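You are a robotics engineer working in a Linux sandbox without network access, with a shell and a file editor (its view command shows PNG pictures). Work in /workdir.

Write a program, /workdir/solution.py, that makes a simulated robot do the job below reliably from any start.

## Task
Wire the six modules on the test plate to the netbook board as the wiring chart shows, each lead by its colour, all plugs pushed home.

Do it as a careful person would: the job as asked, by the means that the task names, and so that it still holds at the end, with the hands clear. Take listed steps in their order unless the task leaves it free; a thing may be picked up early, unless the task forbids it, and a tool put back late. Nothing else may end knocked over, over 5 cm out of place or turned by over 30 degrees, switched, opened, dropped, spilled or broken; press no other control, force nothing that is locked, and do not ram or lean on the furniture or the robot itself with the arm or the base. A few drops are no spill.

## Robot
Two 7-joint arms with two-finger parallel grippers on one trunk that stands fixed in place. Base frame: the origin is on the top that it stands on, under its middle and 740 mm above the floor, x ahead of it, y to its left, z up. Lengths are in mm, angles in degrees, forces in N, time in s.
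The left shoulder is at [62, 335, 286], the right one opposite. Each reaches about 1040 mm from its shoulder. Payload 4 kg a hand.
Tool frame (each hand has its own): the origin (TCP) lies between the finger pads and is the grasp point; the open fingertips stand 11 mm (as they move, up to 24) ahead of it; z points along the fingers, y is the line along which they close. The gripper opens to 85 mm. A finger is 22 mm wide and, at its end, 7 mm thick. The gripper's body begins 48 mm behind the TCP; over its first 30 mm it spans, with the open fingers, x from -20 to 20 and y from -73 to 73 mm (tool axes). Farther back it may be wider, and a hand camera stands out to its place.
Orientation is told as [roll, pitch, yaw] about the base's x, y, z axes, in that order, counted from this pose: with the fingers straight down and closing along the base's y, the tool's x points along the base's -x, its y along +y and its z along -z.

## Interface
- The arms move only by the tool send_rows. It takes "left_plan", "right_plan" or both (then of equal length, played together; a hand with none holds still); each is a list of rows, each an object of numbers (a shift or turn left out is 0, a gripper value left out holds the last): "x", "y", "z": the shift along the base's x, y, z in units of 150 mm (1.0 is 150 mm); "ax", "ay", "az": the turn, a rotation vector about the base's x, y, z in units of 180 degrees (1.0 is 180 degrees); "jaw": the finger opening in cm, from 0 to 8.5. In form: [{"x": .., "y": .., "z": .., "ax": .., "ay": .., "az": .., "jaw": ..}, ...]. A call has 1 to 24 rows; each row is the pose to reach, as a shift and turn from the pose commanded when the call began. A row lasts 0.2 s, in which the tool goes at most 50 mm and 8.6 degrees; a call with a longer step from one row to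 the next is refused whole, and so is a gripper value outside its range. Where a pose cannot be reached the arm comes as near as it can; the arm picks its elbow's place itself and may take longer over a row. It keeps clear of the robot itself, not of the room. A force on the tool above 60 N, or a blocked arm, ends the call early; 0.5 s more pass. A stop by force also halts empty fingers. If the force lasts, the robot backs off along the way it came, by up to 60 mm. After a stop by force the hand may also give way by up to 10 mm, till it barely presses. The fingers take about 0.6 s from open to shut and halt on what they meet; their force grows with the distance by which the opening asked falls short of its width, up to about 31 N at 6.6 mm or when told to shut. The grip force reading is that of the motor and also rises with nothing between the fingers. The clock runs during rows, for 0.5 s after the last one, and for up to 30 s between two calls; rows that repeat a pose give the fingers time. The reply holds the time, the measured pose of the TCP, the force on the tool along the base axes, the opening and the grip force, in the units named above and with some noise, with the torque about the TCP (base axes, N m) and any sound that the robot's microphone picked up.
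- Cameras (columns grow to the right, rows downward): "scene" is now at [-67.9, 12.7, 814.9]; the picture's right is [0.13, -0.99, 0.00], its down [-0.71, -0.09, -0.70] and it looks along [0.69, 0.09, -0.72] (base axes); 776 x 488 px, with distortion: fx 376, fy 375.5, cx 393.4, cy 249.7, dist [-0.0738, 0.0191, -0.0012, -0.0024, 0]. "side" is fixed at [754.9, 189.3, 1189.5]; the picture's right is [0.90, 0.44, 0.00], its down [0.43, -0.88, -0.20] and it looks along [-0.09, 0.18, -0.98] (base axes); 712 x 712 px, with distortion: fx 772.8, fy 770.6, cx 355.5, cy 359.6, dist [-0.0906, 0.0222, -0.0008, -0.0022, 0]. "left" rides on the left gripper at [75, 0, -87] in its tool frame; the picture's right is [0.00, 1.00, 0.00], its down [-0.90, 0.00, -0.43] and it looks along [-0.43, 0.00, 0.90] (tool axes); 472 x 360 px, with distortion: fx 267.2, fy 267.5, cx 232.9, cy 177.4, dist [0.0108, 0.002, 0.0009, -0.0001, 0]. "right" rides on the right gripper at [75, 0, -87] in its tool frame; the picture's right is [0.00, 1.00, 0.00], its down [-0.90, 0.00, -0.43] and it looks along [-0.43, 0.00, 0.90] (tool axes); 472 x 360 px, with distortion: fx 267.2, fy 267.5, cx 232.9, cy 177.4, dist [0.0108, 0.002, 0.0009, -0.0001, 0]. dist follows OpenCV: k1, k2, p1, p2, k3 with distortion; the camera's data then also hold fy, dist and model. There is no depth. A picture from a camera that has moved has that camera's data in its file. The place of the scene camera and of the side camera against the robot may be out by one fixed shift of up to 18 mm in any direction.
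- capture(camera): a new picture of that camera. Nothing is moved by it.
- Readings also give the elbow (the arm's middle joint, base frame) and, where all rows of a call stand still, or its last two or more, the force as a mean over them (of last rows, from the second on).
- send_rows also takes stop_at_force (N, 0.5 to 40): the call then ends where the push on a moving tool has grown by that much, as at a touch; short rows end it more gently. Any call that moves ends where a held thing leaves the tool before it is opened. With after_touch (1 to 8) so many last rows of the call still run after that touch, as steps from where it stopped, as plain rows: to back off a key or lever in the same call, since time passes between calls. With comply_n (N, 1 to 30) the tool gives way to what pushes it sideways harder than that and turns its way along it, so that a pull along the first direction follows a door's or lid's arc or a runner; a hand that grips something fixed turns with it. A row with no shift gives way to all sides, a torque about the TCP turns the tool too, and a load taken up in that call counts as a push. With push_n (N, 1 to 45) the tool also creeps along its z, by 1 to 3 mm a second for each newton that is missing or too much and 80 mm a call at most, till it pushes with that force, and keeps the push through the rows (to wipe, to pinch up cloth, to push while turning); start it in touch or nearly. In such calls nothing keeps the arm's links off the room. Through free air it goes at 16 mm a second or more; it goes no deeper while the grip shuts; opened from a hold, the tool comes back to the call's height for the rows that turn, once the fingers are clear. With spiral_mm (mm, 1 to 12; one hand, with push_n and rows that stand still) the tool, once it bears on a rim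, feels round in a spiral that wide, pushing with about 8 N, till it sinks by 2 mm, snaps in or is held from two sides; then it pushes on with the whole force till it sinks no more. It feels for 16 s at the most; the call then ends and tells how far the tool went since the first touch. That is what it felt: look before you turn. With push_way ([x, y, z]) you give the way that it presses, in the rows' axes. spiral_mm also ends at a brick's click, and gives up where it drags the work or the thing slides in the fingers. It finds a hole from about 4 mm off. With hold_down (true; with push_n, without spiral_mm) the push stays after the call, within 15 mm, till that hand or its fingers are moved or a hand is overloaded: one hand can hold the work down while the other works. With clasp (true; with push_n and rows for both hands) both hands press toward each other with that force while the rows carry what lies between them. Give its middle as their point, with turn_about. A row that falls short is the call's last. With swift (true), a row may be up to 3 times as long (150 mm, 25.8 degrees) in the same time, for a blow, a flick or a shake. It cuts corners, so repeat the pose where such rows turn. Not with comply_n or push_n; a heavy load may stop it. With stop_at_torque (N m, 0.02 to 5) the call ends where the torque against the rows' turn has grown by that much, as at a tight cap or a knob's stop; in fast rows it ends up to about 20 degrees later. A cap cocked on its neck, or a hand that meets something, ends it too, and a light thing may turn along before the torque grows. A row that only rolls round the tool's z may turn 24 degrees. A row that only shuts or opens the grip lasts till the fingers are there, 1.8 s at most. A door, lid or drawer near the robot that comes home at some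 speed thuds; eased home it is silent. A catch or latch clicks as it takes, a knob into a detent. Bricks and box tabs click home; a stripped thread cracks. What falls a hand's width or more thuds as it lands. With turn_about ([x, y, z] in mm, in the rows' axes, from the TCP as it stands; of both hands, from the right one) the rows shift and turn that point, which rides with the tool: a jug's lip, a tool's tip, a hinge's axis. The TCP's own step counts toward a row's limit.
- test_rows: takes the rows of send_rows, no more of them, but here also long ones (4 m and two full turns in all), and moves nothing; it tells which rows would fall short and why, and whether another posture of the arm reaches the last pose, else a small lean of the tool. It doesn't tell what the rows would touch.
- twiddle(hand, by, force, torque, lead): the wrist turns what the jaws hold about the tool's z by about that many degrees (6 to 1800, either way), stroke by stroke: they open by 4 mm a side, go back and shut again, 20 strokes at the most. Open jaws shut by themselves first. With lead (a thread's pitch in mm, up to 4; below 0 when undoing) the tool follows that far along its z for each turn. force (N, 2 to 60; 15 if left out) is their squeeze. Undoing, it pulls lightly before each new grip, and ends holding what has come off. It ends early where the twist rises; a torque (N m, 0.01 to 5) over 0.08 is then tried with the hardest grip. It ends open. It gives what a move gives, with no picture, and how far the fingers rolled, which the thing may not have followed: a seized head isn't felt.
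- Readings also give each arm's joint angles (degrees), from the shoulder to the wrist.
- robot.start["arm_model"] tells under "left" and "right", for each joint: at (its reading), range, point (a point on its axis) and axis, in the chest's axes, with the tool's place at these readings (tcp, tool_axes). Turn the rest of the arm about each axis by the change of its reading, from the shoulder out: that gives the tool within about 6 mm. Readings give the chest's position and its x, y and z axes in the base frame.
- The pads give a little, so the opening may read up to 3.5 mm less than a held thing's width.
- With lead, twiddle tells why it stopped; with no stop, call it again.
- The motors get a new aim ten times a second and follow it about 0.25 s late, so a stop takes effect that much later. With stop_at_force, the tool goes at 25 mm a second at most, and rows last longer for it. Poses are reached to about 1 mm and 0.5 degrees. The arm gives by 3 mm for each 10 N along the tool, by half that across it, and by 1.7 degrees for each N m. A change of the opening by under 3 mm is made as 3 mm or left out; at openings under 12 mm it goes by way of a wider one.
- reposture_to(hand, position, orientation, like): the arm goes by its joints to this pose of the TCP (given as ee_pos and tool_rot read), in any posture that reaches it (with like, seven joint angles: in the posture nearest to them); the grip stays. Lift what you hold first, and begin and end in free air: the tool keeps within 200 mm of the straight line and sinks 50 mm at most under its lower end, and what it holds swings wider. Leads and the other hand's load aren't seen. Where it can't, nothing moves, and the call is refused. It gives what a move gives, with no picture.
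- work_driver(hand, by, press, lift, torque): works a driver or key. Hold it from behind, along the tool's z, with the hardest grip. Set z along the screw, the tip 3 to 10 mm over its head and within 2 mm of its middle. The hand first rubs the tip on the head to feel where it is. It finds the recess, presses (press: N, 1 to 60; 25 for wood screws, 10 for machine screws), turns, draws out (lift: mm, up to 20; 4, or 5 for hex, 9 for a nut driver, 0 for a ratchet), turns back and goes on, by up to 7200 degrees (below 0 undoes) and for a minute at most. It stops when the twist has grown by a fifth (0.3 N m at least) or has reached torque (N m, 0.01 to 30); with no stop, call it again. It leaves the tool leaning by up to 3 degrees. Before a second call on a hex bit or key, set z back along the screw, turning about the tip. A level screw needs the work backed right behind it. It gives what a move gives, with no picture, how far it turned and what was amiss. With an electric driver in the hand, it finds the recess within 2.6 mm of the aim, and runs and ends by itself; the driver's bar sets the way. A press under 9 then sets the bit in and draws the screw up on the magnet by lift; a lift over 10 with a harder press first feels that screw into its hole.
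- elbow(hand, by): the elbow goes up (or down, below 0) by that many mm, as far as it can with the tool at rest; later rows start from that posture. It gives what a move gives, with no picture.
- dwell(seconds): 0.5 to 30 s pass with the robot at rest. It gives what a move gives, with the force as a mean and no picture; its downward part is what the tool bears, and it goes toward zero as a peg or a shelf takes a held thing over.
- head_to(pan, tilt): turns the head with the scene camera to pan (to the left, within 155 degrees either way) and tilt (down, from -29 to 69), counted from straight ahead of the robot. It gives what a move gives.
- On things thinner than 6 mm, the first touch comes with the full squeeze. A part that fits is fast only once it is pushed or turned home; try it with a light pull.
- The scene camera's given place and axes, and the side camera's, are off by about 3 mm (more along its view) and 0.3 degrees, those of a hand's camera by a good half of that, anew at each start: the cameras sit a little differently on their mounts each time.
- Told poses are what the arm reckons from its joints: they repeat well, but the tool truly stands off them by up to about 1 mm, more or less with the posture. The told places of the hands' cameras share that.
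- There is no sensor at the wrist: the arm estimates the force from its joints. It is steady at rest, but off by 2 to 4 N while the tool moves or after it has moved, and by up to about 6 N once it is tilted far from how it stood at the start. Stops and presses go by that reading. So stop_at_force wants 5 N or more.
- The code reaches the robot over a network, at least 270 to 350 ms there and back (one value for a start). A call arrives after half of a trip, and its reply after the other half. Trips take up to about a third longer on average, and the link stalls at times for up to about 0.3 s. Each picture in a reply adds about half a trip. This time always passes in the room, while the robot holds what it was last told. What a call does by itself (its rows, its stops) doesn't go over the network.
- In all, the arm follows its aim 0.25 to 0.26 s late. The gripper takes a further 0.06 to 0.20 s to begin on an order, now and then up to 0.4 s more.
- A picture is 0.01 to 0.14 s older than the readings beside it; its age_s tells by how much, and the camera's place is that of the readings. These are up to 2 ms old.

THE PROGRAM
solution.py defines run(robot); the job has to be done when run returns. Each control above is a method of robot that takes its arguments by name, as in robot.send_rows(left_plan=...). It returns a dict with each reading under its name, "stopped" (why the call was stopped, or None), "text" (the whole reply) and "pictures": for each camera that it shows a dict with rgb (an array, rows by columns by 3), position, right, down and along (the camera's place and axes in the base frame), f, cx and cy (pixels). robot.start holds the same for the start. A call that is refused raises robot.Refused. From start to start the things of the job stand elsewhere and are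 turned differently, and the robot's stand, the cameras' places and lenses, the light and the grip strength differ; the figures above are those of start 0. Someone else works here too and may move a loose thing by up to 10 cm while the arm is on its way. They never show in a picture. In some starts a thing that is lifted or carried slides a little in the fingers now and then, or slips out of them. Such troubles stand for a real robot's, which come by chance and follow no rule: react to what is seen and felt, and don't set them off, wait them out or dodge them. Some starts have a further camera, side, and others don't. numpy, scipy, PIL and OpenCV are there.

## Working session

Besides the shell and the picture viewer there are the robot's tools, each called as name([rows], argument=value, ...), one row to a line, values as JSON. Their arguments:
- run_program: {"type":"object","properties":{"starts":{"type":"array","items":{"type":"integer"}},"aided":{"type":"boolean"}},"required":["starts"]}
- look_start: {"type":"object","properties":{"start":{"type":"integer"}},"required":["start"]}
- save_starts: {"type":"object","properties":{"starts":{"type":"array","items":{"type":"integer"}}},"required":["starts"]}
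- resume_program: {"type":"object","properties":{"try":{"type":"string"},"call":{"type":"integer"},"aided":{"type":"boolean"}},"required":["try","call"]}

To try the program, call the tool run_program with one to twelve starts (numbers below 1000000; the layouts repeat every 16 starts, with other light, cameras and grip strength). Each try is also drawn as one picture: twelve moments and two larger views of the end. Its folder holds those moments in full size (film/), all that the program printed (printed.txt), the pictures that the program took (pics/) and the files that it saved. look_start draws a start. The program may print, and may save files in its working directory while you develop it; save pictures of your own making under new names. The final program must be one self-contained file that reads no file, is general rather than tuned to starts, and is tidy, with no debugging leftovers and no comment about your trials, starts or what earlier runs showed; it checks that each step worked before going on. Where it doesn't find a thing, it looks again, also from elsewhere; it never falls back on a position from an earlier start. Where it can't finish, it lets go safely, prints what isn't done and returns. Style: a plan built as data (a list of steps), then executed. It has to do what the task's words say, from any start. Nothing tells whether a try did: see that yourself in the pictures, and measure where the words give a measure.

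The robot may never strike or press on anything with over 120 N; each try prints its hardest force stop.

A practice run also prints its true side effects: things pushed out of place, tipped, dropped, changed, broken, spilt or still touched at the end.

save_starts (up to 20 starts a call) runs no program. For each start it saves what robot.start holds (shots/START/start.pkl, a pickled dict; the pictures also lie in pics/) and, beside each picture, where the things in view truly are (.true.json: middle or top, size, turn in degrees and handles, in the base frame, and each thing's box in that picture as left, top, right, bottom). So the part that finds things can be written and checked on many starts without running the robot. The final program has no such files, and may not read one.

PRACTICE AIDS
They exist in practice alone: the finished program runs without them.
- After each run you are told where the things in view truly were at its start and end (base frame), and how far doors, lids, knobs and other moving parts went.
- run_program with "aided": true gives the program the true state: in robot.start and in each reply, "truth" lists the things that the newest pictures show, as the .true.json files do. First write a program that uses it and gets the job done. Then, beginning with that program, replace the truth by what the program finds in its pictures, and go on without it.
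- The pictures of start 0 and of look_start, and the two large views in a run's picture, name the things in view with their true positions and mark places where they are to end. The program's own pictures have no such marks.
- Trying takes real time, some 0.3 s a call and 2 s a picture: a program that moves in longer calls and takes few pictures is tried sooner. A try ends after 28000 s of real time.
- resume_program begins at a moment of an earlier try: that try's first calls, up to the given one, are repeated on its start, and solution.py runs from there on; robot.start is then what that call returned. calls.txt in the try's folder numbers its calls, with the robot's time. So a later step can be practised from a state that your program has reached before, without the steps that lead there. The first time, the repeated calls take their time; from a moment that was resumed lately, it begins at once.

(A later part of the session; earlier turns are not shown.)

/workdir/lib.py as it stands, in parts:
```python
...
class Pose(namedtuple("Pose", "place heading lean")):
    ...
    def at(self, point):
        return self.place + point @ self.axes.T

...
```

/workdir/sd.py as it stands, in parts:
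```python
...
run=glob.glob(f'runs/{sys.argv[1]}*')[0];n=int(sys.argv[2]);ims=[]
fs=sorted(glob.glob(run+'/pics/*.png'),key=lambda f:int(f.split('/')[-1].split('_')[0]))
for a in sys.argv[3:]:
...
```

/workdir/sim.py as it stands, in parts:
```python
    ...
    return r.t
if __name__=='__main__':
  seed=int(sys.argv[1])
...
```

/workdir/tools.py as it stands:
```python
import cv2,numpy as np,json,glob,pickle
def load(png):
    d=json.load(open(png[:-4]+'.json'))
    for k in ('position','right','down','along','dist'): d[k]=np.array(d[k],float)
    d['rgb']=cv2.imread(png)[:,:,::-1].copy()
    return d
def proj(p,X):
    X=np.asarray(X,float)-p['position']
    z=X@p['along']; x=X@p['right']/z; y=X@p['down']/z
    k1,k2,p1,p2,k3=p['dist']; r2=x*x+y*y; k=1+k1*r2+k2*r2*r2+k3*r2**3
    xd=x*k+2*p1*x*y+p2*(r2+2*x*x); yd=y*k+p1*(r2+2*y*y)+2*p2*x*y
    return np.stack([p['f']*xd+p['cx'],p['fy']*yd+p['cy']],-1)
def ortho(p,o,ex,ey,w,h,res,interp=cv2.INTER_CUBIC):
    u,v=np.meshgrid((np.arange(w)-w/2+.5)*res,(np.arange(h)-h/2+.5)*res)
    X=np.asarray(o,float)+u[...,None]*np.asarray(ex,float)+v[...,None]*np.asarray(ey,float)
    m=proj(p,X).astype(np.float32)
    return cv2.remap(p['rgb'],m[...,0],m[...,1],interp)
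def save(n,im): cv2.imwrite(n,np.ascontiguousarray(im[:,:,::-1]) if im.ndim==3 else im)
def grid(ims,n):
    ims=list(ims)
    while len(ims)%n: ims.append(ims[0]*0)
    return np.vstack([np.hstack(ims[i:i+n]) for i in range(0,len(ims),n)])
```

```bash
cd /workdir; cp -r src /workdir/src_030; for s in 96 100 103 109 106; do echo "#### $s"; grep -B3 -A1 "TROUBLE\|^t=\|EMPTY" runs/030_start$s/log.txt | grep -v "^--\|NOTE" | cut -c1-210 | head -60; done
```

```text
#### 96
   push -3.8/1 -2.7/3 -1.7/6 -0.0/9 1.9/9 4.8/10 [-1.  0. 10.] [-99.5  71.9] True True
== the other end white 406.3
   lay anew
t=446.1 [-99.8  90.1 104.1] h270 l32 e[ 0.2 -0.6  0.4] f[-0.  2. -0.] g16.6 q567[-76  54 -40] sw21  heard: pop
    Lay(entry=Entry(socket='CAMERA', heading=90), trail=115, overshoot=30)
   push -3.6/-0 -1.3/-0 1.2/0 2.2/3 3.1/6 4.5/9 6.9/8 9.1/8 [ 1. -2.  8.] [-99.8  71.2] True True
plug the other end of the white lead in: the free end had to be laid out anew
TROUBLE 483.1 second_end < execute [-100.   15.  119.] 90 32 gap 26.9
   fit white [-146.6  157.3    7.8] [105.2   6.6   0.7] 0.065
#### 100
   push -4.2/0 -1.3/1 0.8/-0 2.8/2 3.6/5 5.0/8 5.7/10 6.9/12 10.6/12 [ 0.  1. 12.] [-100.    72.2] True True
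== the other end white 441.7
   lay anew
t=474.7 [-100.1   90.8  103.8] h270 l32 e[-0.1  0.1  0.1] f[-1. -1.  0.] g17.3 q567[-69  41 -46] sw7  heard: pop
    Lay(entry=Entry(socket='CAMERA', heading=90), trail=110, overshoot=30)
   push -3.9/0 -1.3/1 1.3/-0 2.8/2 2.8/7 2.8/12 2.8/16 [-2.  0. 16.] [-99.9  72.5] False False
   push 5.0/2 5.2/7 6.2/9 6.9/11 9.8/12 11.7/12 [ 0.  0. 12.] [-99.6  71. ] True True
plug the other end of the white lead in: the free end had to be laid out anew
TROUBLE 529.1 second_end < execute [-100.   14.  116.] 90 32 gap 26.7
plug the other end of the white lead in: the plug is not where it was seen
TROUBLE 550.3 measure < second_end < execute [-112.  169.  102.] 300 -25 gap 85.3
   fit white [-151.4  154.6    7. ] [110.2   3.3  -2.1] 0.096
#### 103
   push 2.7/14 3.4/16 3.5/19 7.6/16 [ 1. -1. 16.] [31.9 -0.5] True True
== the other end white 465.4
   lay anew
t=496.3 [ 32.   18.7 103.6] h270 l32 e[ 0.  -0.  -0.1] f[ 0. -1. -2.] g16.8 q567[-71  61 -61] sw25  heard: pop
    Lay(entry=Entry(socket='D', heading=270), trail=235, overshoot=30)
   push -3.8/0 -1.3/1 1.0/1 2.3/3 3.2/5 3.9/8 4.0/11 5.2/11 5.8/15 6.8/17 6.8/20 6.8/23 10.5/22 [ 1.  0. 22.] [31.8  0.2] True True
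plug the other end of the white lead in: the free end had to be laid out anew
TROUBLE 540.7 second_end < execute [ 31.  58. 117.] 270 33 gap 26.9
plug the other end of the white lead in: the plug is not where it was seen
TROUBLE 563.6 measure < second_end < execute [ -63. -138.   86.] 61 -25 gap 85.0
   fit white [ -58.1 -161.8    7. ] [-142.5    3.3   -0.6] 0.11
#### 109
   push -3.9/-2 -1.1/-1 0.2/1 1.5/2 2.5/5 3.6/7 4.3/10 8.0/8 [-2. -1.  8.] [32.7 -0.3] True True
== the other end white 429.3
plug the other end of the white lead in: the plug is not where it was seen
TROUBLE 446.1 measure < second_end < execute [ -67. -120.   94.] 63 -25 gap 85.1
   fit white [ -55.6 -166.9    4.9] [-140.5    1.3    1.2] 0.05
   push -4.0/-0 -1.0/-0 1.1/1 2.4/3 3.6/5 4.7/7 5.4/9 6.4/11 8.7/11 10.2/13 [-0.  0. 13.] [100.  -71.9] True True
== the other end red 786.4
plug the other end of the red lead in: no clear way
TROUBLE 806.1 move < travel < view_from < measure < second_end < execute [206.  20. 187.] 185 -20 gap 85.1
plug the other end of the red lead in: no clear way
TROUBLE 814.4 move < travel < view_from < look_near < trailing_end < second_end [206.  20. 307.] 185 -20 gap 85.1
   fit red [266.2  27.1   7.3] [23.7  3.8  0.1] 0.053
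#### 106
   fit orange [-250.3  141.3    4.8] [92.4  3.5 -2.4] 0.04
   grip skew -10 slant 32
plug one end of the orange lead in: the arm fell short
TROUBLE 85.6 halt < go < go < settle < grasp < first_end [-253.  124.   25.] 262 -59 gap 35.3
   fit orange [-236.4 -113.     5.6] [-86.9   1.4   1. ] 0.022
    None
   aside Pose(place=array([ 243.31773379, -140.        ,   25.2465914 ]), heading=180, lean=-58)
plug one end of the white lead in: the lead had to be laid elsewhere first
TROUBLE 473.3 first_end < execute [ 243. -140.   75.] 180 -58 gap 30.8
plug one end of the white lead in: the plug is not where it was seen
TROUBLE 509.4 measure < first_end < execute [ 198. -159.   76.] 183 -58 gap 85.0
plug one end of the white lead in: the plug is not where it was seen
TROUBLE 537.2 measure < first_end < execute [ 180. -188.   76.] 181 -58 gap 85.0
plug one end of the white lead in: no plug of the lead is seen where it can be gripped
TROUBLE 609.4 first_end < execute [ 57.  24. 200.] 225 -20 gap 85.0
plug one end of the white lead in: the plug is not where it was seen
TROUBLE 658.4 measure < first_end < execute [-149. -177.   77.] 199 -46 gap 85.0
plug one end of the white lead in: no plug of the lead is seen where it can be gripped
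TROUBLE 718.5 first_end < execute [ 27.  61. 200.] 225 -20 gap 85.0
== the other end white 723.6
plug the other end of the white lead in: the plug is not where it was seen
TROUBLE 741.6 measure < first_end < second_end < execute [ 202. -180.   68.] 181 -58 gap 85.0
plug the other end of the white lead in: the plug is not where it was seen
TROUBLE 770.9 measure < first_end < second_end < execute [ 199. -160.   76.] 184 -58 gap 85.0
plug the other end of the white lead in: the plug is not where it was seen
TROUBLE 808.5 measure < first_end < second_end < execute [-217.  -32.  107.] 87 -25 gap 85.0
plug the other end of the white lead in: the plug is not where it was seen
TROUBLE 851.5 measure < first_end < second_end < execute [-191.  -38.  107.] 103 -25 gap 85.0
plug the other end of the white lead in: the plug is not where it was seen
TROUBLE 910.0 measure < first_end < second_end < execute [-151. -176.   77.] 199 -46 gap 85.0
plug the other end of the white lead in: no plug of the lead is seen where it can be gripped
TROUBLE 970.7 first_end < second_end < execute [ 27.  61. 200.] 225 -20 gap 85.0
== one end green 975.9
    None
   aside Pose(place=array([-300.        ,   89.38777606,   29.60018777]), heading=270, lean=-25)
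plug one end of the green lead in: the lead had to be laid elsewhere first
TROUBLE 1062.4 first_end < execute [-300.   89.   80.] 270 -25 gap 24.8
   fit green [-299.7   99.     9.1] [90.5 17.  -1.4] 0.09
   push -3.2/1 -0.4/0 1.4/2 2.4/5 3.1/8 3.9/12 4.8/14 4.9/17 8.4/15 [ 1. -2. 15.] [-99.9  71.9] True True
== the other end white 1605.2
plug the other end of the white lead in: the plug is not where it was seen
TROUBLE 1624.2 measure < second_end < execute [-196.  -32.   94.] 29 -25 gap 85.0
   fit white [-199.1  -74.     8.5] [-150.3    3.4    1.9] 0.074
```

```bash
cd /workdir && cat > at.py <<'E'
import sys
from tools import *
# at.py cols scale RUN:t0:t1 ... -> v/a.png (pictures taken between robot times)
def pics(run,t0,t1):
    d=glob.glob(f'runs/{run}*')[0];ts=[float(l.split()[1]) for l in open(d+'/calls.txt') if 'capture' in l]
    fs=sorted(glob.glob(d+'/pics/*.png'),key=lambda f:int(f.split('/')[-1].split('_')[0]));fs=[f for f in fs if '/000_' not in f]
    return [(t,f) for t,f in zip(ts,fs) if t0<=t<=t1]
if __name__=='__main__':
    n,sc=int(sys.argv[1]),float(sys.argv[2]);ims=[]
    for a in sys.argv[3:]:
        run,t0,t1=a.split(':')
        for t,f in pics(run,float(t0),float(t1)):
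            im=cv2.resize(cv2.imread(f),(int(472*sc),int(360*sc)),interpolation=cv2.INTER_AREA if sc<1 else cv2.INTER_CUBIC)
            cv2.putText(im,f"{run.split('start')[-1]} t{t:.0f} #{f.split('/')[-1][:-9]}",(4,14),0,.5,(255,0,255),2);ims.append(im)
    cv2.imwrite('v/a.png',grid(ims,n));print(len(ims))
E
python3 at.py 4 0.8 030_start96:407:425 030_start100:442:455 030_start100:535:551 030_start103:466:480 030_start109:430:447
```

```text
9
```

View /workdir/v/a.png

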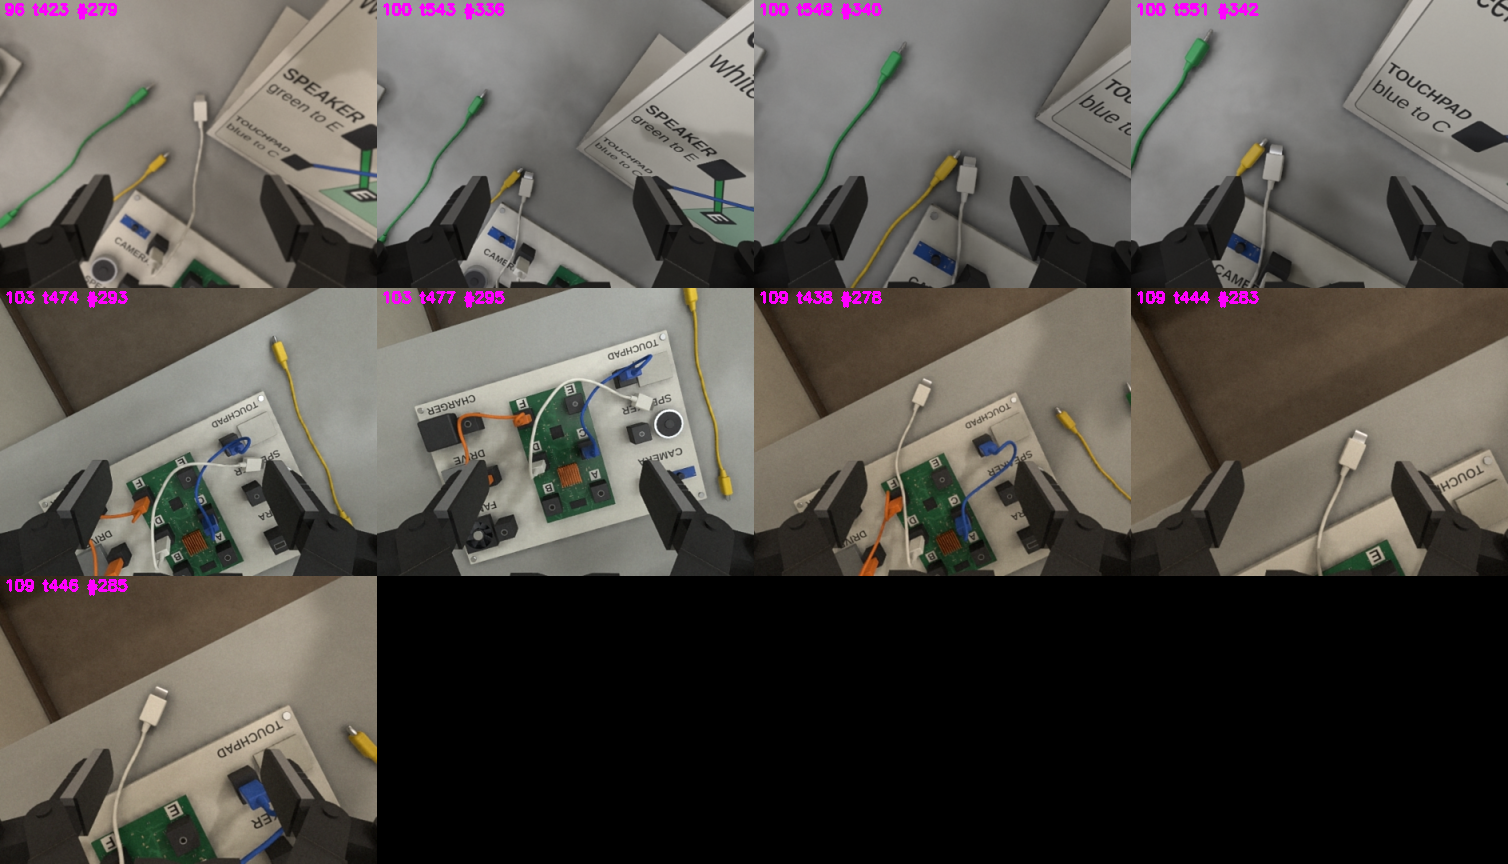

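```bash
cd /workdir && python3 at.py 4 0.8 030_start106:60:100 030_start106:400:540; sed -n '/one end white/,/TROUBLE/p' runs/030_start106/log.txt | head; echo; grep -B6 -A1 "TROUBLE\|^t=\|EMPTY" runs/030_start104/log.txt | grep -v "^--" | cut -c1-250 | head -24;  grep "EMPTY\|^==\|heard" runs/030_start104/log.txt | tr '\n' ' '
```

```text
13
== one end white 409.1
   fit white [ 263.4 -147.8    5.6] [-89.    6.3   5.4] 0.111
   grip skew 20 slant 32
   NOTE picked [0.8 0.6 2.5] tilt 90 yaw 20
    None
   aside Pose(place=array([ 243.31773379, -140.        ,   25.2465914 ]), heading=180, lean=-58)
plug one end of the white lead in: the lead had to be laid elsewhere first
TROUBLE 473.3 first_end < execute [ 243. -140.   75.] 180 -58 gap 30.8
== one end white 1533.5
   fit white [ 262.3 -140.     9.9] [ 1.  15.9 -1.2] 0.107

   fit yellow [233.6 -72.1   6.3] [-37.5  -0.3   2.3] 0.058
   laid r 197.0 skew 0 slant 44 Entry(socket='A', heading=240)
   NOTE picked [ 2.2  0.7 -0.7] tilt 90 yaw -127
   NOTE hover [ 0.2 -0.5 -1.8] tilt 0 yaw -30
   push -3.7/-0 -0.8/-1 1.4/-0 3.0/2 4.3/4 5.0/8 6.0/10 7.2/11 10.3/11 [-0.  2. 11.] [-32.2  58.4] True True
== look the plugs over 980.7
   EMPTY {'CAMERA'}
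== one end orange 984.1
== the other end orange 984.1
== one end blue 984.1
== the other end blue 984.1
== one end white 984.1
== the other end white 984.1
   lay anew
t=1026.3 [ 32.1  18.7 103.5] h270 l32 e[ 0.1 -0.  -0.2] f[ 1. -2.  2.] g16.8 q567[-66  56 -62] sw19  heard: pop
    Lay(entry=Entry(socket='CAMERA', heading=270), trail=230, overshoot=30)
t=1030.3 [ 16.8  26.2 223.6] h268 l3 e[0. 0. 0.] f[-2.  1. -3.] g17.2 q567[ -34   80 -101] sw33 stopped in row 6 (left hand): the held thing left the tool; the commanded pose is now the measured one stopped in row 6 (left hand): the held thing left t
plug the other end of the white lead in: stopped in row 6 (left hand): the held thing left the tool; the commanded pose is now the measured one
TROUBLE 1030.3 halt < go < go < steer < move < carry [ 17.  26. 224.] 268 3 gap 17.2
plug the other end of the white lead in: the plug is not where it was seen
TROUBLE 1073.1 measure < first_end < second_end < execute [   7. -166.   91.] 177 -25 gap 85.1
plug the other end of the white lead in: the plug is not where it was seen
TROUBLE 1123.8 measure < first_end < second_end < execute [-107. -163.  107.] 223 -25 gap 85.1
plug the other end of the white lead in: no plug of the lead is seen where it can be gripped
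== find the plate 0.0 == read the chart 6.3 == measure the sockets 19.0 == look the bench over 43.6 == one end orange 52.8 == the other end orange 122.8 == one end blue 197.6 == the other end blue 280.3 == one end white 356.7 == the other end white 426.3 == one end green 501.7 == the other end green 584.2 == one end red 666.4 == the other end red 758.9 == one end yellow 826.8 == the other end yellow 921.4 == look the plugs over 980.7    EMPTY {'CAMERA'} == one end orange 984.1 == the other end orange 984.1 == one end blue 984.1 == the other end blue 984.1 == one end white 984.1 == the other end white 984.1 t=1026.3 [ 32.1  18.7 103.5] h270 l32 e[ 0.1 -0.  -0.2] f[ 1. -2.  2.] g16.8 q567[-66  56 -62] sw19  heard: pop == one end green 1289.3 == the other end green 1289.3 == one end red 1289.3 == the other end red 1289.3 == one end yellow 1289.3 == the other end yellow 1289.3 == look the plugs over 1289.3 == one end orange 1291.6 == the other end orange 1291.6 == one end blue 1291.6 == the other end blue 1291.6 == one end white 1291.6 == the other end white 1573.8 == one end green 1927.4 == the other end green 1927.4 == one end red 1927.4 == the other end red 1927.4 == one end yellow 1927.4 == the other end yellow 1927.4 == look the plugs over 1927.4 
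```

View /workdir/v/a.png

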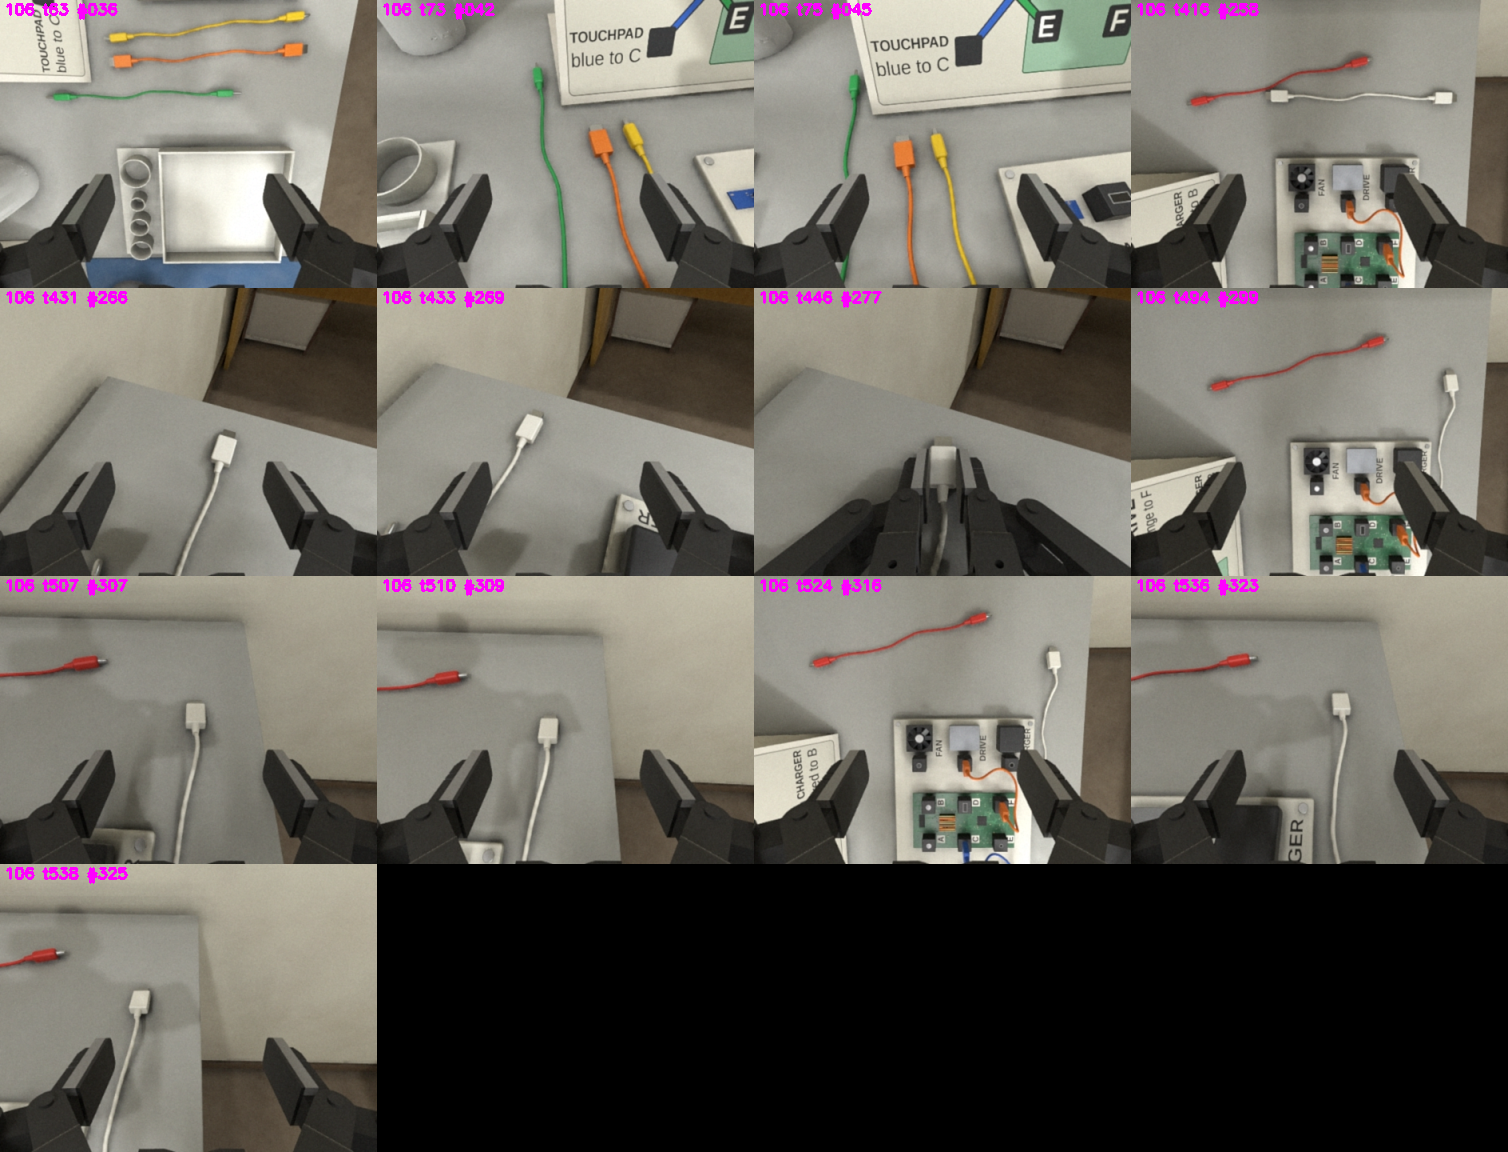

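```bash
cd /workdir && ls && cat build.sh && wc -l src/*.py && cat src/a_base.py src/b_see.py
```

```text
at.py
base0.py
build.sh
dbg.py
dev.py
e1.py
e2.py
e3.py
e4.py
e5.py
exp0.py
fake.py
k1.py
k2.py
k3.py
k4.py
k5.py
k6.py
kin0.py
layouts.pkl
lib.py
ly.py
m1.py
m2.py
m3.py
m4.py
m5.py
off.py
pics
runs
sd.py
sh.py
shots
sim.py
solution.py
src
src_030
start0
t1.py
t2.py
tools.py
v
why.py
why2.py
z.py
#!/bin/bash
# build.sh [extra run file]: lib.py = all parts; solution.py = parts + extra
cd /workdir; cat src/[a-f]_*.py > lib.py; cat lib.py $1 > solution.py
  108 src/a_base.py
  324 src/b_see.py
  440 src/c_arm.py
  168 src/d_job.py
  389 src/e_job.py
   56 src/f_run.py
 1485 total
"""Wire the six modules of the test plate to the netbook board, as the wiring chart shows.

The left arm does the work. It finds the plate, reads the chart, and then, lead by lead, picks
one plug up with the fingers slanted along it, lays the other end on a free part of the bench,
pushes the first plug home, and does the same with the second.

Lengths are in mm and angles in degrees. Unless said otherwise, places are in the plate's frame:
the origin is on the bench under the plate's middle, x runs from CAMERA to FAN, y toward the chart.
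"""
from collections import namedtuple
from contextlib import contextmanager, suppress
from functools import lru_cache
from itertools import islice, permutations, product

import cv2
import numpy as np
from scipy.optimize import least_squares
from scipy.spatial.transform import Rotation

# ---------------------------------------------------------------- the parts

Socket = namedtuple("Socket", "x y kind")
MODULES = {
    "CAMERA": Socket(-100, 72, "flat"), "FAN": Socket(100, 72, "barrel"),
    "SPEAKER": Socket(-100, 0, "jack"), "DRIVE": Socket(100, 0, "flat"),
    "TOUCHPAD": Socket(-100, -72, "flat"), "CHARGER": Socket(100, -72, "barrel"),
}
BOARD = {
    "A": Socket(-32, 58, "barrel"), "B": Socket(32, 58, "barrel"),
    "C": Socket(-32, 0, "flat"), "D": Socket(32, 0, "flat"),
    "E": Socket(-32, -58, "jack"), "F": Socket(32, -58, "flat"),
}
SOCKETS = {**MODULES, **BOARD}
SOCKET_TOP = 30.4
PLATE_HALF = (170, 115)
BENCH = (-385, 415, -203, 500)      # the free top round the plate: left, right, front, back

Shape = namedtuple("Shape", "wide thick tip bevel")
SHAPES = {"flat": Shape(17, 9, 9, 0.8), "barrel": Shape(11, 11, 10, 2.0), "jack": Shape(11, 11, 14, 2.0)}
BODY, RELIEF, CABLE = 26, 10, 215   # lengths of a plug's body, of its strain relief and of a cable
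SEATED = 42.0                       # height of the body's middle when a plug is home

HUES = {"red": 0, "orange": 23, "yellow": 47, "green": 137, "blue": 222}
COLOURS = list(HUES) + ["white"]

CHART_SIZE, CHART_LEAN = (420, 300), 60
CHART_SCALE, CHART_MIDDLE = 1.1, 130    # the chart draws the sockets to this scale, this far up

UP = np.array([0.0, 0.0, 1.0])
TOOL_DOWN = np.diag([-1.0, 1.0, -1.0])
CAMERA_PLACE = np.array([75.0, 0.0, -87.0])
CAMERA_AXIS = np.array([-0.431, 0.0, 0.902])


class Trouble(Exception):
    """A step did not work out."""


# ---------------------------------------------------------------- geometry

def turn(axis, degrees):
    c, s = np.cos(np.radians(degrees)), np.sin(np.radians(degrees))
    if axis == "x":
        return np.array([[1, 0, 0], [0, c, -s], [0, s, c]])
    if axis == "y":
        return np.array([[c, 0, s], [0, 1, 0], [-s, 0, c]])
    return np.array([[c, -s, 0], [s, c, 0], [0, 0, 1]])


def way(heading):
    return turn("z", heading)[:, 0]


def bearing(vector):
    return np.degrees(np.arctan2(vector[1], vector[0]))


def wrap(degrees):
    return (degrees + 180) % 360 - 180


def norm(vector):
    return np.linalg.norm(vector, axis=-1)


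def mouth(name):
    return np.array([SOCKETS[name].x, SOCKETS[name].y, SOCKET_TOP])


class Frame:
    """A frame that stands in the robot's base frame."""

    def __init__(self, origin=(0, 0, 0), axes=np.eye(3)):
        self.origin, self.axes = np.array(origin, float), np.array(axes)

    def inside(self, place, axes):
        return (np.asarray(place, float) - self.origin) @ self.axes, self.axes.T @ axes

    def moved(self, shift, axes):
        return Frame(self.origin + self.axes @ shift, self.axes @ axes)


class Plug(namedtuple("Plug", "middle heading pitch roll")):
    """A loose plug: its body's middle, where its tip points, how far that dips, and its roll."""

    @property
    def axes(self):
        return turn("z", self.heading) @ turn("y", self.pitch) @ turn("x", self.roll)


# ---------------------------------------------------------------- seeing

class View:
    """A white-balanced picture with its camera's pose in a given frame."""

    def __init__(self, picture, frame, mount=np.zeros(6), on_hand=True):
        self.picture, self.on_hand = picture, on_hand
        rgb = picture["rgb"].astype(np.float32) + 2
        burnt = np.clip((rgb - 247) / 7, 0, 1)
        lit = rgb[burnt.max(-1) == 0][::5]
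        lit = lit[lit.sum(1) >= np.median(lit.sum(1))]
        rgb /= np.median(lit / lit.mean(1, keepdims=True), 0)
        rgb += burnt * (rgb.max(-1, keepdims=True) - rgb)
        rgb[..., 0] += 0.3 * burnt[..., 0] * (rgb[..., 0] - rgb[..., 2])       # burnt-out orange would pass for yellow
        self.rgb = rgb
        self.focal = np.array([picture["f"], picture.get("fy", picture["f"])])
        self.centre = np.array([picture["cx"], picture["cy"]])
        self.dist = np.array(picture.get("dist", np.zeros(5)), float)
        self.settle(frame, mount)

    def settle(self, frame, mount):
        """Sets the camera's pose; mount is its shift and turn against the told pose."""
        told = np.array([self.picture[key] for key in ("right", "down", "along")], float).T
        told = Rotation.from_matrix(told).as_matrix()
        self.place, self.axes = frame.inside(
            self.picture["position"] + told @ mount[:3],
            told @ Rotation.from_rotvec(mount[3:], degrees=True).as_matrix())

    def rays(self, points):
        local = (np.asarray(points, float) - self.place) @ self.axes
        return local[..., :2] / np.maximum(local[..., 2:], 1)

    def project(self, points):
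        x, y = np.moveaxis(np.clip(self.rays(points), -1.5, 1.5), -1, 0)
        k1, k2, p1, p2, k3 = self.dist
        r2 = x * x + y * y
        radial = 1 + r2 * (k1 + r2 * (k2 + r2 * k3))
        bent = [x * radial + 2 * p1 * x * y + p2 * (r2 + 2 * x * x),
                y * radial + 2 * p2 * x * y + p1 * (r2 + 2 * y * y)]
        return np.stack(bent, -1) * self.focal + self.centre

    def shows(self, points):
        """Which points lie in the picture and clear of the open fingers."""
        pixels, rays = self.project(points), self.rays(points)
        shown = ((pixels > 2) & (pixels < np.array(self.rgb.shape[1::-1]) - 3)).all(-1)
        if self.on_hand:
            shown &= (rays[..., 1] < 0.12) | ((abs(rays[..., 0]) < 0.3) & (rays[..., 1] < 0.6))
        return shown

    def sample(self, points):
        pixels = self.project(points).astype(np.float32)
        return cv2.remap(self.rgb, pixels[..., 0], pixels[..., 1], cv2.INTER_LINEAR,
                         borderMode=cv2.BORDER_REPLICATE)


def level_grid(middle, half, step, height):
    """Points of a level patch; rows run along y and columns along x."""
    xs, ys = (m + np.arange(-round(h / step), round(h / step) + 1) * step
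              for m, h in zip(middle, np.broadcast_to(half, 2)))
    x, y = np.meshgrid(xs, ys)
    return np.stack([x, y, np.full(x.shape, float(height))], -1)


def hue_share(rgb, colour):
    """How far each pixel is of a lead's hue, from 0 to 1."""
    hue, saturation, _ = np.moveaxis(cv2.cvtColor(np.maximum(rgb, 1), cv2.COLOR_RGB2HSV), -1, 0)
    tolerance, full = (22, 0.45) if colour in ("green", "blue") else (12, 0.6)
    near = np.clip((tolerance - abs(wrap(hue - HUES[colour]))) / 4 + 0.5, 0, 1)
    return (near * np.clip((saturation - 0.08) / (full - 0.08), 0, 1)).astype(np.float32)


def greyness(rgb):
    return np.clip((rgb.min(-1) / np.maximum(rgb.max(-1), 1) - 0.8) / 0.1, 0, 1)


def colour_share(rgb, colour, faintest=0.14):
    """How much of each pixel of a patch at 1 mm a pixel is a lead; white is what outshines the grey round it."""
    light = cv2.GaussianBlur(rgb.mean(-1), (0, 0), 0.7)
    levels = np.clip(light, 20, 255).astype(np.uint8)
    brightest = cv2.dilate(cv2.medianBlur(levels, 49), np.ones((49, 49)))
    ground = cv2.medianBlur(np.where(levels < 0.55 * brightest, brightest, levels), 49)
    if colour == "white":
        strength, least = np.maximum(light / ground - 1.02, 0) * greyness(rgb), faintest
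    else:
        strength, least = np.ptp(rgb, axis=-1) / ground * np.minimum(3 * hue_share(rgb, colour), 1), 0.35
    strongest = cv2.dilate(cv2.blur(strength, (3, 3)), np.ones((17, 17)))
    return np.minimum(strength / np.maximum(0.85 * strongest, least), 1).astype(np.float32)


def find_board(view, middle, half):
    """The green board's middle and the plate's heading in the view's frame, or None."""
    def outline(heading):
        x, y, _ = np.moveaxis(abs(level_grid((0, 0), 136, 4, 0) @ turn("z", heading)), -1, 0)
        inner = (x < 48) & (y < 83)
        border = (x < 75) & (y < 110) & ~inner
        return (inner / inner.sum() - border / border.sum()).astype(np.float32)

    grid = level_grid(middle, half, 4, 14)
    rgb, shown = view.sample(grid), view.shows(grid)
    green = hue_share(rgb, "green") * shown * (rgb.mean(-1) < 0.75 * np.median(rgb.mean(-1)[shown]))
    scores = ((cv2.filter2D(green.astype(np.float32), -1, outline(heading)), heading) for heading in range(0, 180, 3))
    score, heading = max(scores, key=lambda pair: pair[0].max())
    if score.max() < 0.2:
        return None
    place = grid.reshape(-1, 3)[score.argmax()] * [1, 1, 0]
    copper = [hue_share(view.sample(level_grid(place + 30 * way(heading + side), 12, 2, 20)), "orange").mean()
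              for side in (90, -90)]
    return place, heading + (180 if copper[1] > copper[0] else 0)


def find_rim(view, name, place, slack):
    """Where the bright rim of a socket's mouth is on the level of place, or None."""
    step, kind = 0.25, SOCKETS[name].kind
    x, y, _ = np.moveaxis(level_grid((0, 0), 9, step, 0), -1, 0)
    if kind == "flat":
        off = np.maximum(abs(x) - 6.9, abs(y) - 3.1)
    else:
        off = np.hypot(x, y) - (3.6 if kind == "barrel" else 2.6)
    grid = level_grid(place, 9 + slack, step, place[2])
    if not view.shows(grid[::8, ::8]).all():
        return None
    match = cv2.matchTemplate(view.sample(grid).mean(-1), np.exp(-off ** 2 / 0.7).astype(np.float32),
                              cv2.TM_CCOEFF_NORMED)
    _, best, _, (col, row) = cv2.minMaxLoc(match)
    if best < 0.55 or min(col, row) == 0 or max(col, row) == len(match) - 1:
        return None
    peak = [index + 0.5 * (a - c) / (a - 2 * b + c) - len(match) // 2
            for index, (a, b, c) in ((col, match[row, col - 1:col + 2]), (row, match[row - 1:row + 2, col]))]
    return place + np.append(peak, 0) * step


def register(views, frame):
    """Fits the plate's frame and the hand camera's mount to the sockets seen in the views."""
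    def unpack(x):
        return frame.moved(x[:3], Rotation.from_rotvec(x[3:6], degrees=True).as_matrix()), x[6:]

    def misfit(x):
        for view in views:
            view.settle(*unpack(x))
        errors = [view.project(mouth(name)) - pixel for view, name, pixel in seen]
        return np.concatenate(errors + [x[3:5] * 3, x[6:9] * 0.1, x[9:]])

    x = np.zeros(12)
    for slack in (9, 4, 2):
        seen = [(view, name, view.project(rim)) for view in views for name in SOCKETS
                for rim in [find_rim(view, name, mouth(name), slack)] if rim is not None]
        if len(seen) < 4 * len(views):
            raise Trouble("the sockets are not seen")
        x = least_squares(misfit, x, loss="cauchy", f_scale=slack / 4).x
        error = np.median(abs(misfit(x)[:2 * len(seen)]))
    if error > 0.6:
        raise Trouble("the sockets do not fit the plate")
    return unpack(x)


def chart_points(chart, across, up):
    """Points on the chart, which is given by the middle of its lower edge and its heading."""
    x, y, heading = chart
    slope = way(heading + 90) * np.cos(np.radians(CHART_LEAN)) + UP * np.sin(np.radians(CHART_LEAN))
    return np.array([x, y, 0]) + np.multiply.outer(across, way(heading)) + np.multiply.outer(up, slope)


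def read_chart(view):
    """Where the chart stands and the wiring that it shows: {colour: (module, board socket)}."""
    drawn = np.array([socket[:2] for socket in SOCKETS.values()]) * CHART_SCALE + [0, CHART_MIDDLE]

    def around(radius):
        ring = np.array([way(angle)[:2] for angle in range(0, 360, 10)])
        return drawn[:, None] + radius * ring / abs(ring).max(1, keepdims=True)

    def darkness(chart, blur):
        inner, outer = (chart_points(chart, *np.moveaxis(around(r), -1, 0)) for r in (10, 17 + 4 * blur))
        inner, outer = (view.project(points).astype(np.float32) for points in (inner, outer))
        inner, outer = (cv2.remap(light[blur], p[..., 0], p[..., 1], cv2.INTER_LINEAR,
                                  borderMode=cv2.BORDER_REPLICATE).mean(1) for p in (inner, outer))
        return (outer - inner) / (outer + inner)

    light = {blur: cv2.GaussianBlur(view.rgb.max(-1), (0, 0), blur) for blur in (1, 4)}
    guesses = product(range(-180, 181, 12), range(150, 381, 12), range(-24, 25, 8))
    chart = np.array(max(guesses, key=lambda guess: darkness(guess, 4).mean()), float)
    for blur, step in ((4, 5), (4, 3), (1, 2), (1, 1), (1, 0.5)):
        guesses = chart + np.array(list(product(range(-2, 3), repeat=3))) * [step, step, step / 2]
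        chart = max(guesses, key=lambda guess: darkness(guess, blur).mean())
    if np.sort(darkness(chart, 1))[1] < 0.25:
        raise Trouble("the chart is not seen")

    rings = np.stack([view.sample(chart_points(chart, *np.moveaxis(around(r), -1, 0))) for r in (17, 20)])
    paper = np.median(rings.max(-1), axis=(0, 2))[:, None]
    shares = {colour: np.min([hue_share(ring, colour) for ring in rings], 0) for colour in HUES}
    shares["green"] *= (rings.max(-1) < 0.9 * paper).all(0)
    shares["white"] = np.min(np.clip(rings.min(-1) / paper - 0.9, 0, 0.2) * 5 * greyness(rings), 0)
    score = {(name, colour): np.sort(share[index])[-2:].mean()
             for colour, share in shares.items() for index, name in enumerate(SOCKETS)}
    modules, board = (max(permutations(group), key=lambda order: sum(map(score.get, zip(order, COLOURS))))
                      for group in (MODULES, BOARD))
    if any(SOCKETS[a].kind != SOCKETS[b].kind for a, b in zip(modules, board)):
        raise Trouble("the chart is not legible")
    return chart, dict(zip(COLOURS, zip(modules, board)))


def disc(diameter):
    return cv2.getStructuringElement(cv2.MORPH_ELLIPSE, (diameter, diameter))


def anywhere(points):
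    return np.ones(points.shape[:-1], bool)


def spot_plugs(views, colour, kind, middle, half, heights, allowed):
    """The plugs of a colour that the views agree on, roughly, the clearest first."""
    def mean_share(place, heading, along, across):
        points = place + np.array([(x, y, 0) for x in along for y in across]) @ turn("z", heading).T
        cells = (points - grid[0, 0]).astype(np.float32)[None]
        return cv2.remap(share, cells[..., 0], cells[..., 1], cv2.INTER_LINEAR).mean()

    found = []
    for height in heights:
        grid = level_grid(middle, half, 1, height)
        shown = np.array([view.shows(grid) for view in views])
        shares = np.array([colour_share(view.sample(grid), colour) for view in views])
        share = (np.where(shown, shares, 1).min(0) * shown.any(0) * allowed(grid)).astype(np.float32)
        thick = cv2.morphologyEx((share > 0.5).astype(np.uint8), cv2.MORPH_CLOSE, disc(3 if colour == "white" else 5))
        count, labels, stats, _ = cv2.connectedComponentsWithStats(cv2.morphologyEx(thick, cv2.MORPH_OPEN, disc(9)))
        for label in range(1, count):
            if not 110 < stats[label, cv2.CC_STAT_AREA] < 900:
                continue
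            points = grid[labels == label]
            place = points.mean(0)
            spread, axes = np.linalg.eigh(np.cov(points[:, :2].T))
            width, length = np.sqrt(12 * spread)
            cable = {heading: max(mean_share(place, heading, range(-28, -15), [y]) for y in range(-4, 5))
                     - mean_share(place, heading, range(24, 31), range(-2, 3))
                     for heading in (bearing(axes[:, 1]), bearing(-axes[:, 1]))}
            heading = max(cable, key=cable.get)
            on_edge = kind == "flat" and width < 13.5
            wanted = SHAPES[kind].thick if on_edge else SHAPES[kind].wide
            score = cable[heading] - abs(length - BODY - 2) / 20 - abs(width - wanted - 1) / 10
            if score > 0.1:
                found.append((score, Plug(place, heading, 0, 90 * on_edge)))
    plugs = []
    for _, plug in sorted(found, key=lambda pair: -pair[0]):
        if all(norm((plug.middle - other.middle)[:2]) > 20 for other in plugs):
            plugs.append(plug)
    return plugs


def plug_parts(kind, roll):
    """The corners of a plug's body, upper face, strain relief and tip, in the plug's own axes."""
    wide, thick, tip, bevel = SHAPES[kind]
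    section = [(a * (wide / 2 - bevel * k), b * (thick / 2 - bevel * (1 - k)))
               for a, b, k in product((-1, 1), (-1, 1), (0, 1))]
    body = np.array([(end * BODY / 2, y, z) for end in (-1, 1) for y, z in section])
    face = body[np.argsort(body @ turn("x", 90 * round(roll / 90))[2])[-4:]]
    rim = np.array([way(angle)[:2] for angle in range(0, 360, 45)])
    relief = [(x, *(radius * point)) for x, radius in ((-BODY / 2, 3.2), (-BODY / 2 - RELIEF, 2.2)) for point in rim]
    metal = rim * (2.3 if kind == "barrel" else 1.6)
    if kind == "flat":
        metal = list(product((-6, 6), (-2.2, 2.2)))
    return body, face, np.array(relief), np.array([(BODY / 2 + x, *point) for x in (0, tip) for point in metal])


def outside_of(corners, pixels):
    """How far pixels lie outside the convex outline of some corners; negative inside."""
    hull = corners[cv2.convexHull(corners.astype(np.float32), returnPoints=False)[:, 0]]
    normals = (np.roll(hull, -1, 0) - hull) @ np.array([[0, -1], [1, 0]])
    normals /= np.maximum(norm(normals), 1e-6)[:, None]
    return (pixels @ normals.T - (hull * normals).sum(1)).max(1)


def fit_plug(views, colour, kind, guess, firmness=(0, 0.02, 0.02)):
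    """Fits a shaded model of a plug to the views; firmness holds its height, pitch and roll to the guess.

    Returns the plug and the share of the pictures' contrast that the model leaves unexplained."""
    parts = plug_parts(kind, guess.roll)

    def distances(view, x, pixels):
        plug = Plug(x[:3], *x[3:])
        corners = view.project(plug.middle + np.vstack(parts) @ plug.axes.T)
        return [outside_of(part, pixels) for part in np.split(corners, np.cumsum([len(p) for p in parts[:-1]]))]

    def evidence(view, x, band):
        reach = int(30 * view.focal[0] / norm(view.place - x[:3]))
        cols, rows = (np.arange(max(int(m) - reach, 0), min(int(m) + reach, size))
                      for m, size in zip(view.project(x[:3]), view.rgb.shape[1::-1]))
        if min(len(cols), len(rows)) < reach:
            raise Trouble("the plug is at the edge of the picture")
        rgb = view.rgb[np.ix_(rows, cols)]
        pixels = np.stack(np.meshgrid(cols, rows), -1).reshape(-1, 2)
        light = rgb.mean(-1, keepdims=True)
        strange = light[..., 0] < 0.35 * np.median(light)
        if colour != "white":
            strange &= hue_share(rgb, colour) < 0.5
        for other in set(HUES) - {colour}:
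            strange |= cv2.dilate(hue_share(rgb, other), np.ones((3, 3))) > 0.4
        usable = (distances(view, x, pixels)[0] < band) & ~strange.ravel()
        if usable.sum() < 100:
            raise Trouble("the plug is hidden")
        values = (rgb - 0.7 * light * (colour != "white")).reshape(-1, 3)[usable]
        return pixels[usable], values / values.std(0).max()

    def misfit(x):
        errors = []
        for view, (pixels, values) in zip(views, shown):
            offs = distances(view, x, pixels)
            body, face, relief, tip = (0.5 - 0.5 * np.tanh(off / soft) for off in offs)
            layers = [np.exp(-np.maximum(offs[0], 0) / 4), relief, tip, np.ones(len(pixels))]
            layers = np.array([body, face] + [layer * (1 - body) for layer in layers]).T
            shades = np.linalg.solve(layers.T @ layers + 1e-3 * np.eye(6), layers.T @ values)
            errors.append((layers @ shades - values).ravel())
        return np.concatenate(errors + [(x - start)[[2, 4, 5]] * firmness * 10])

    x = start = np.array([*guess.middle, guess.heading, guess.pitch, guess.roll], float)
    for band, soft in ((8, 2.5), (6, 1.5), (5, 1.2)):
        shown = [evidence(view, x, band) for view in views]
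        for _ in range(6):
            errors = misfit(x)
            slopes = np.array([misfit(x + 0.2 * unit) - errors for unit in np.eye(6)]).T / 0.2
            weights = 1 / (1 + (errors / 0.6) ** 2)
            weights[-3:] = 1
            normal = slopes.T @ (slopes * weights[:, None]) + 0.02 * np.eye(6)
            x = x - np.clip(1.3 * np.linalg.solve(normal, slopes.T @ (errors * weights)), -3, 3)
    return Plug(x[:3], *x[3:]), (misfit(x)[:-3] ** 2).sum() / sum(v.var(0).sum() * len(v) for _, v in shown)
```

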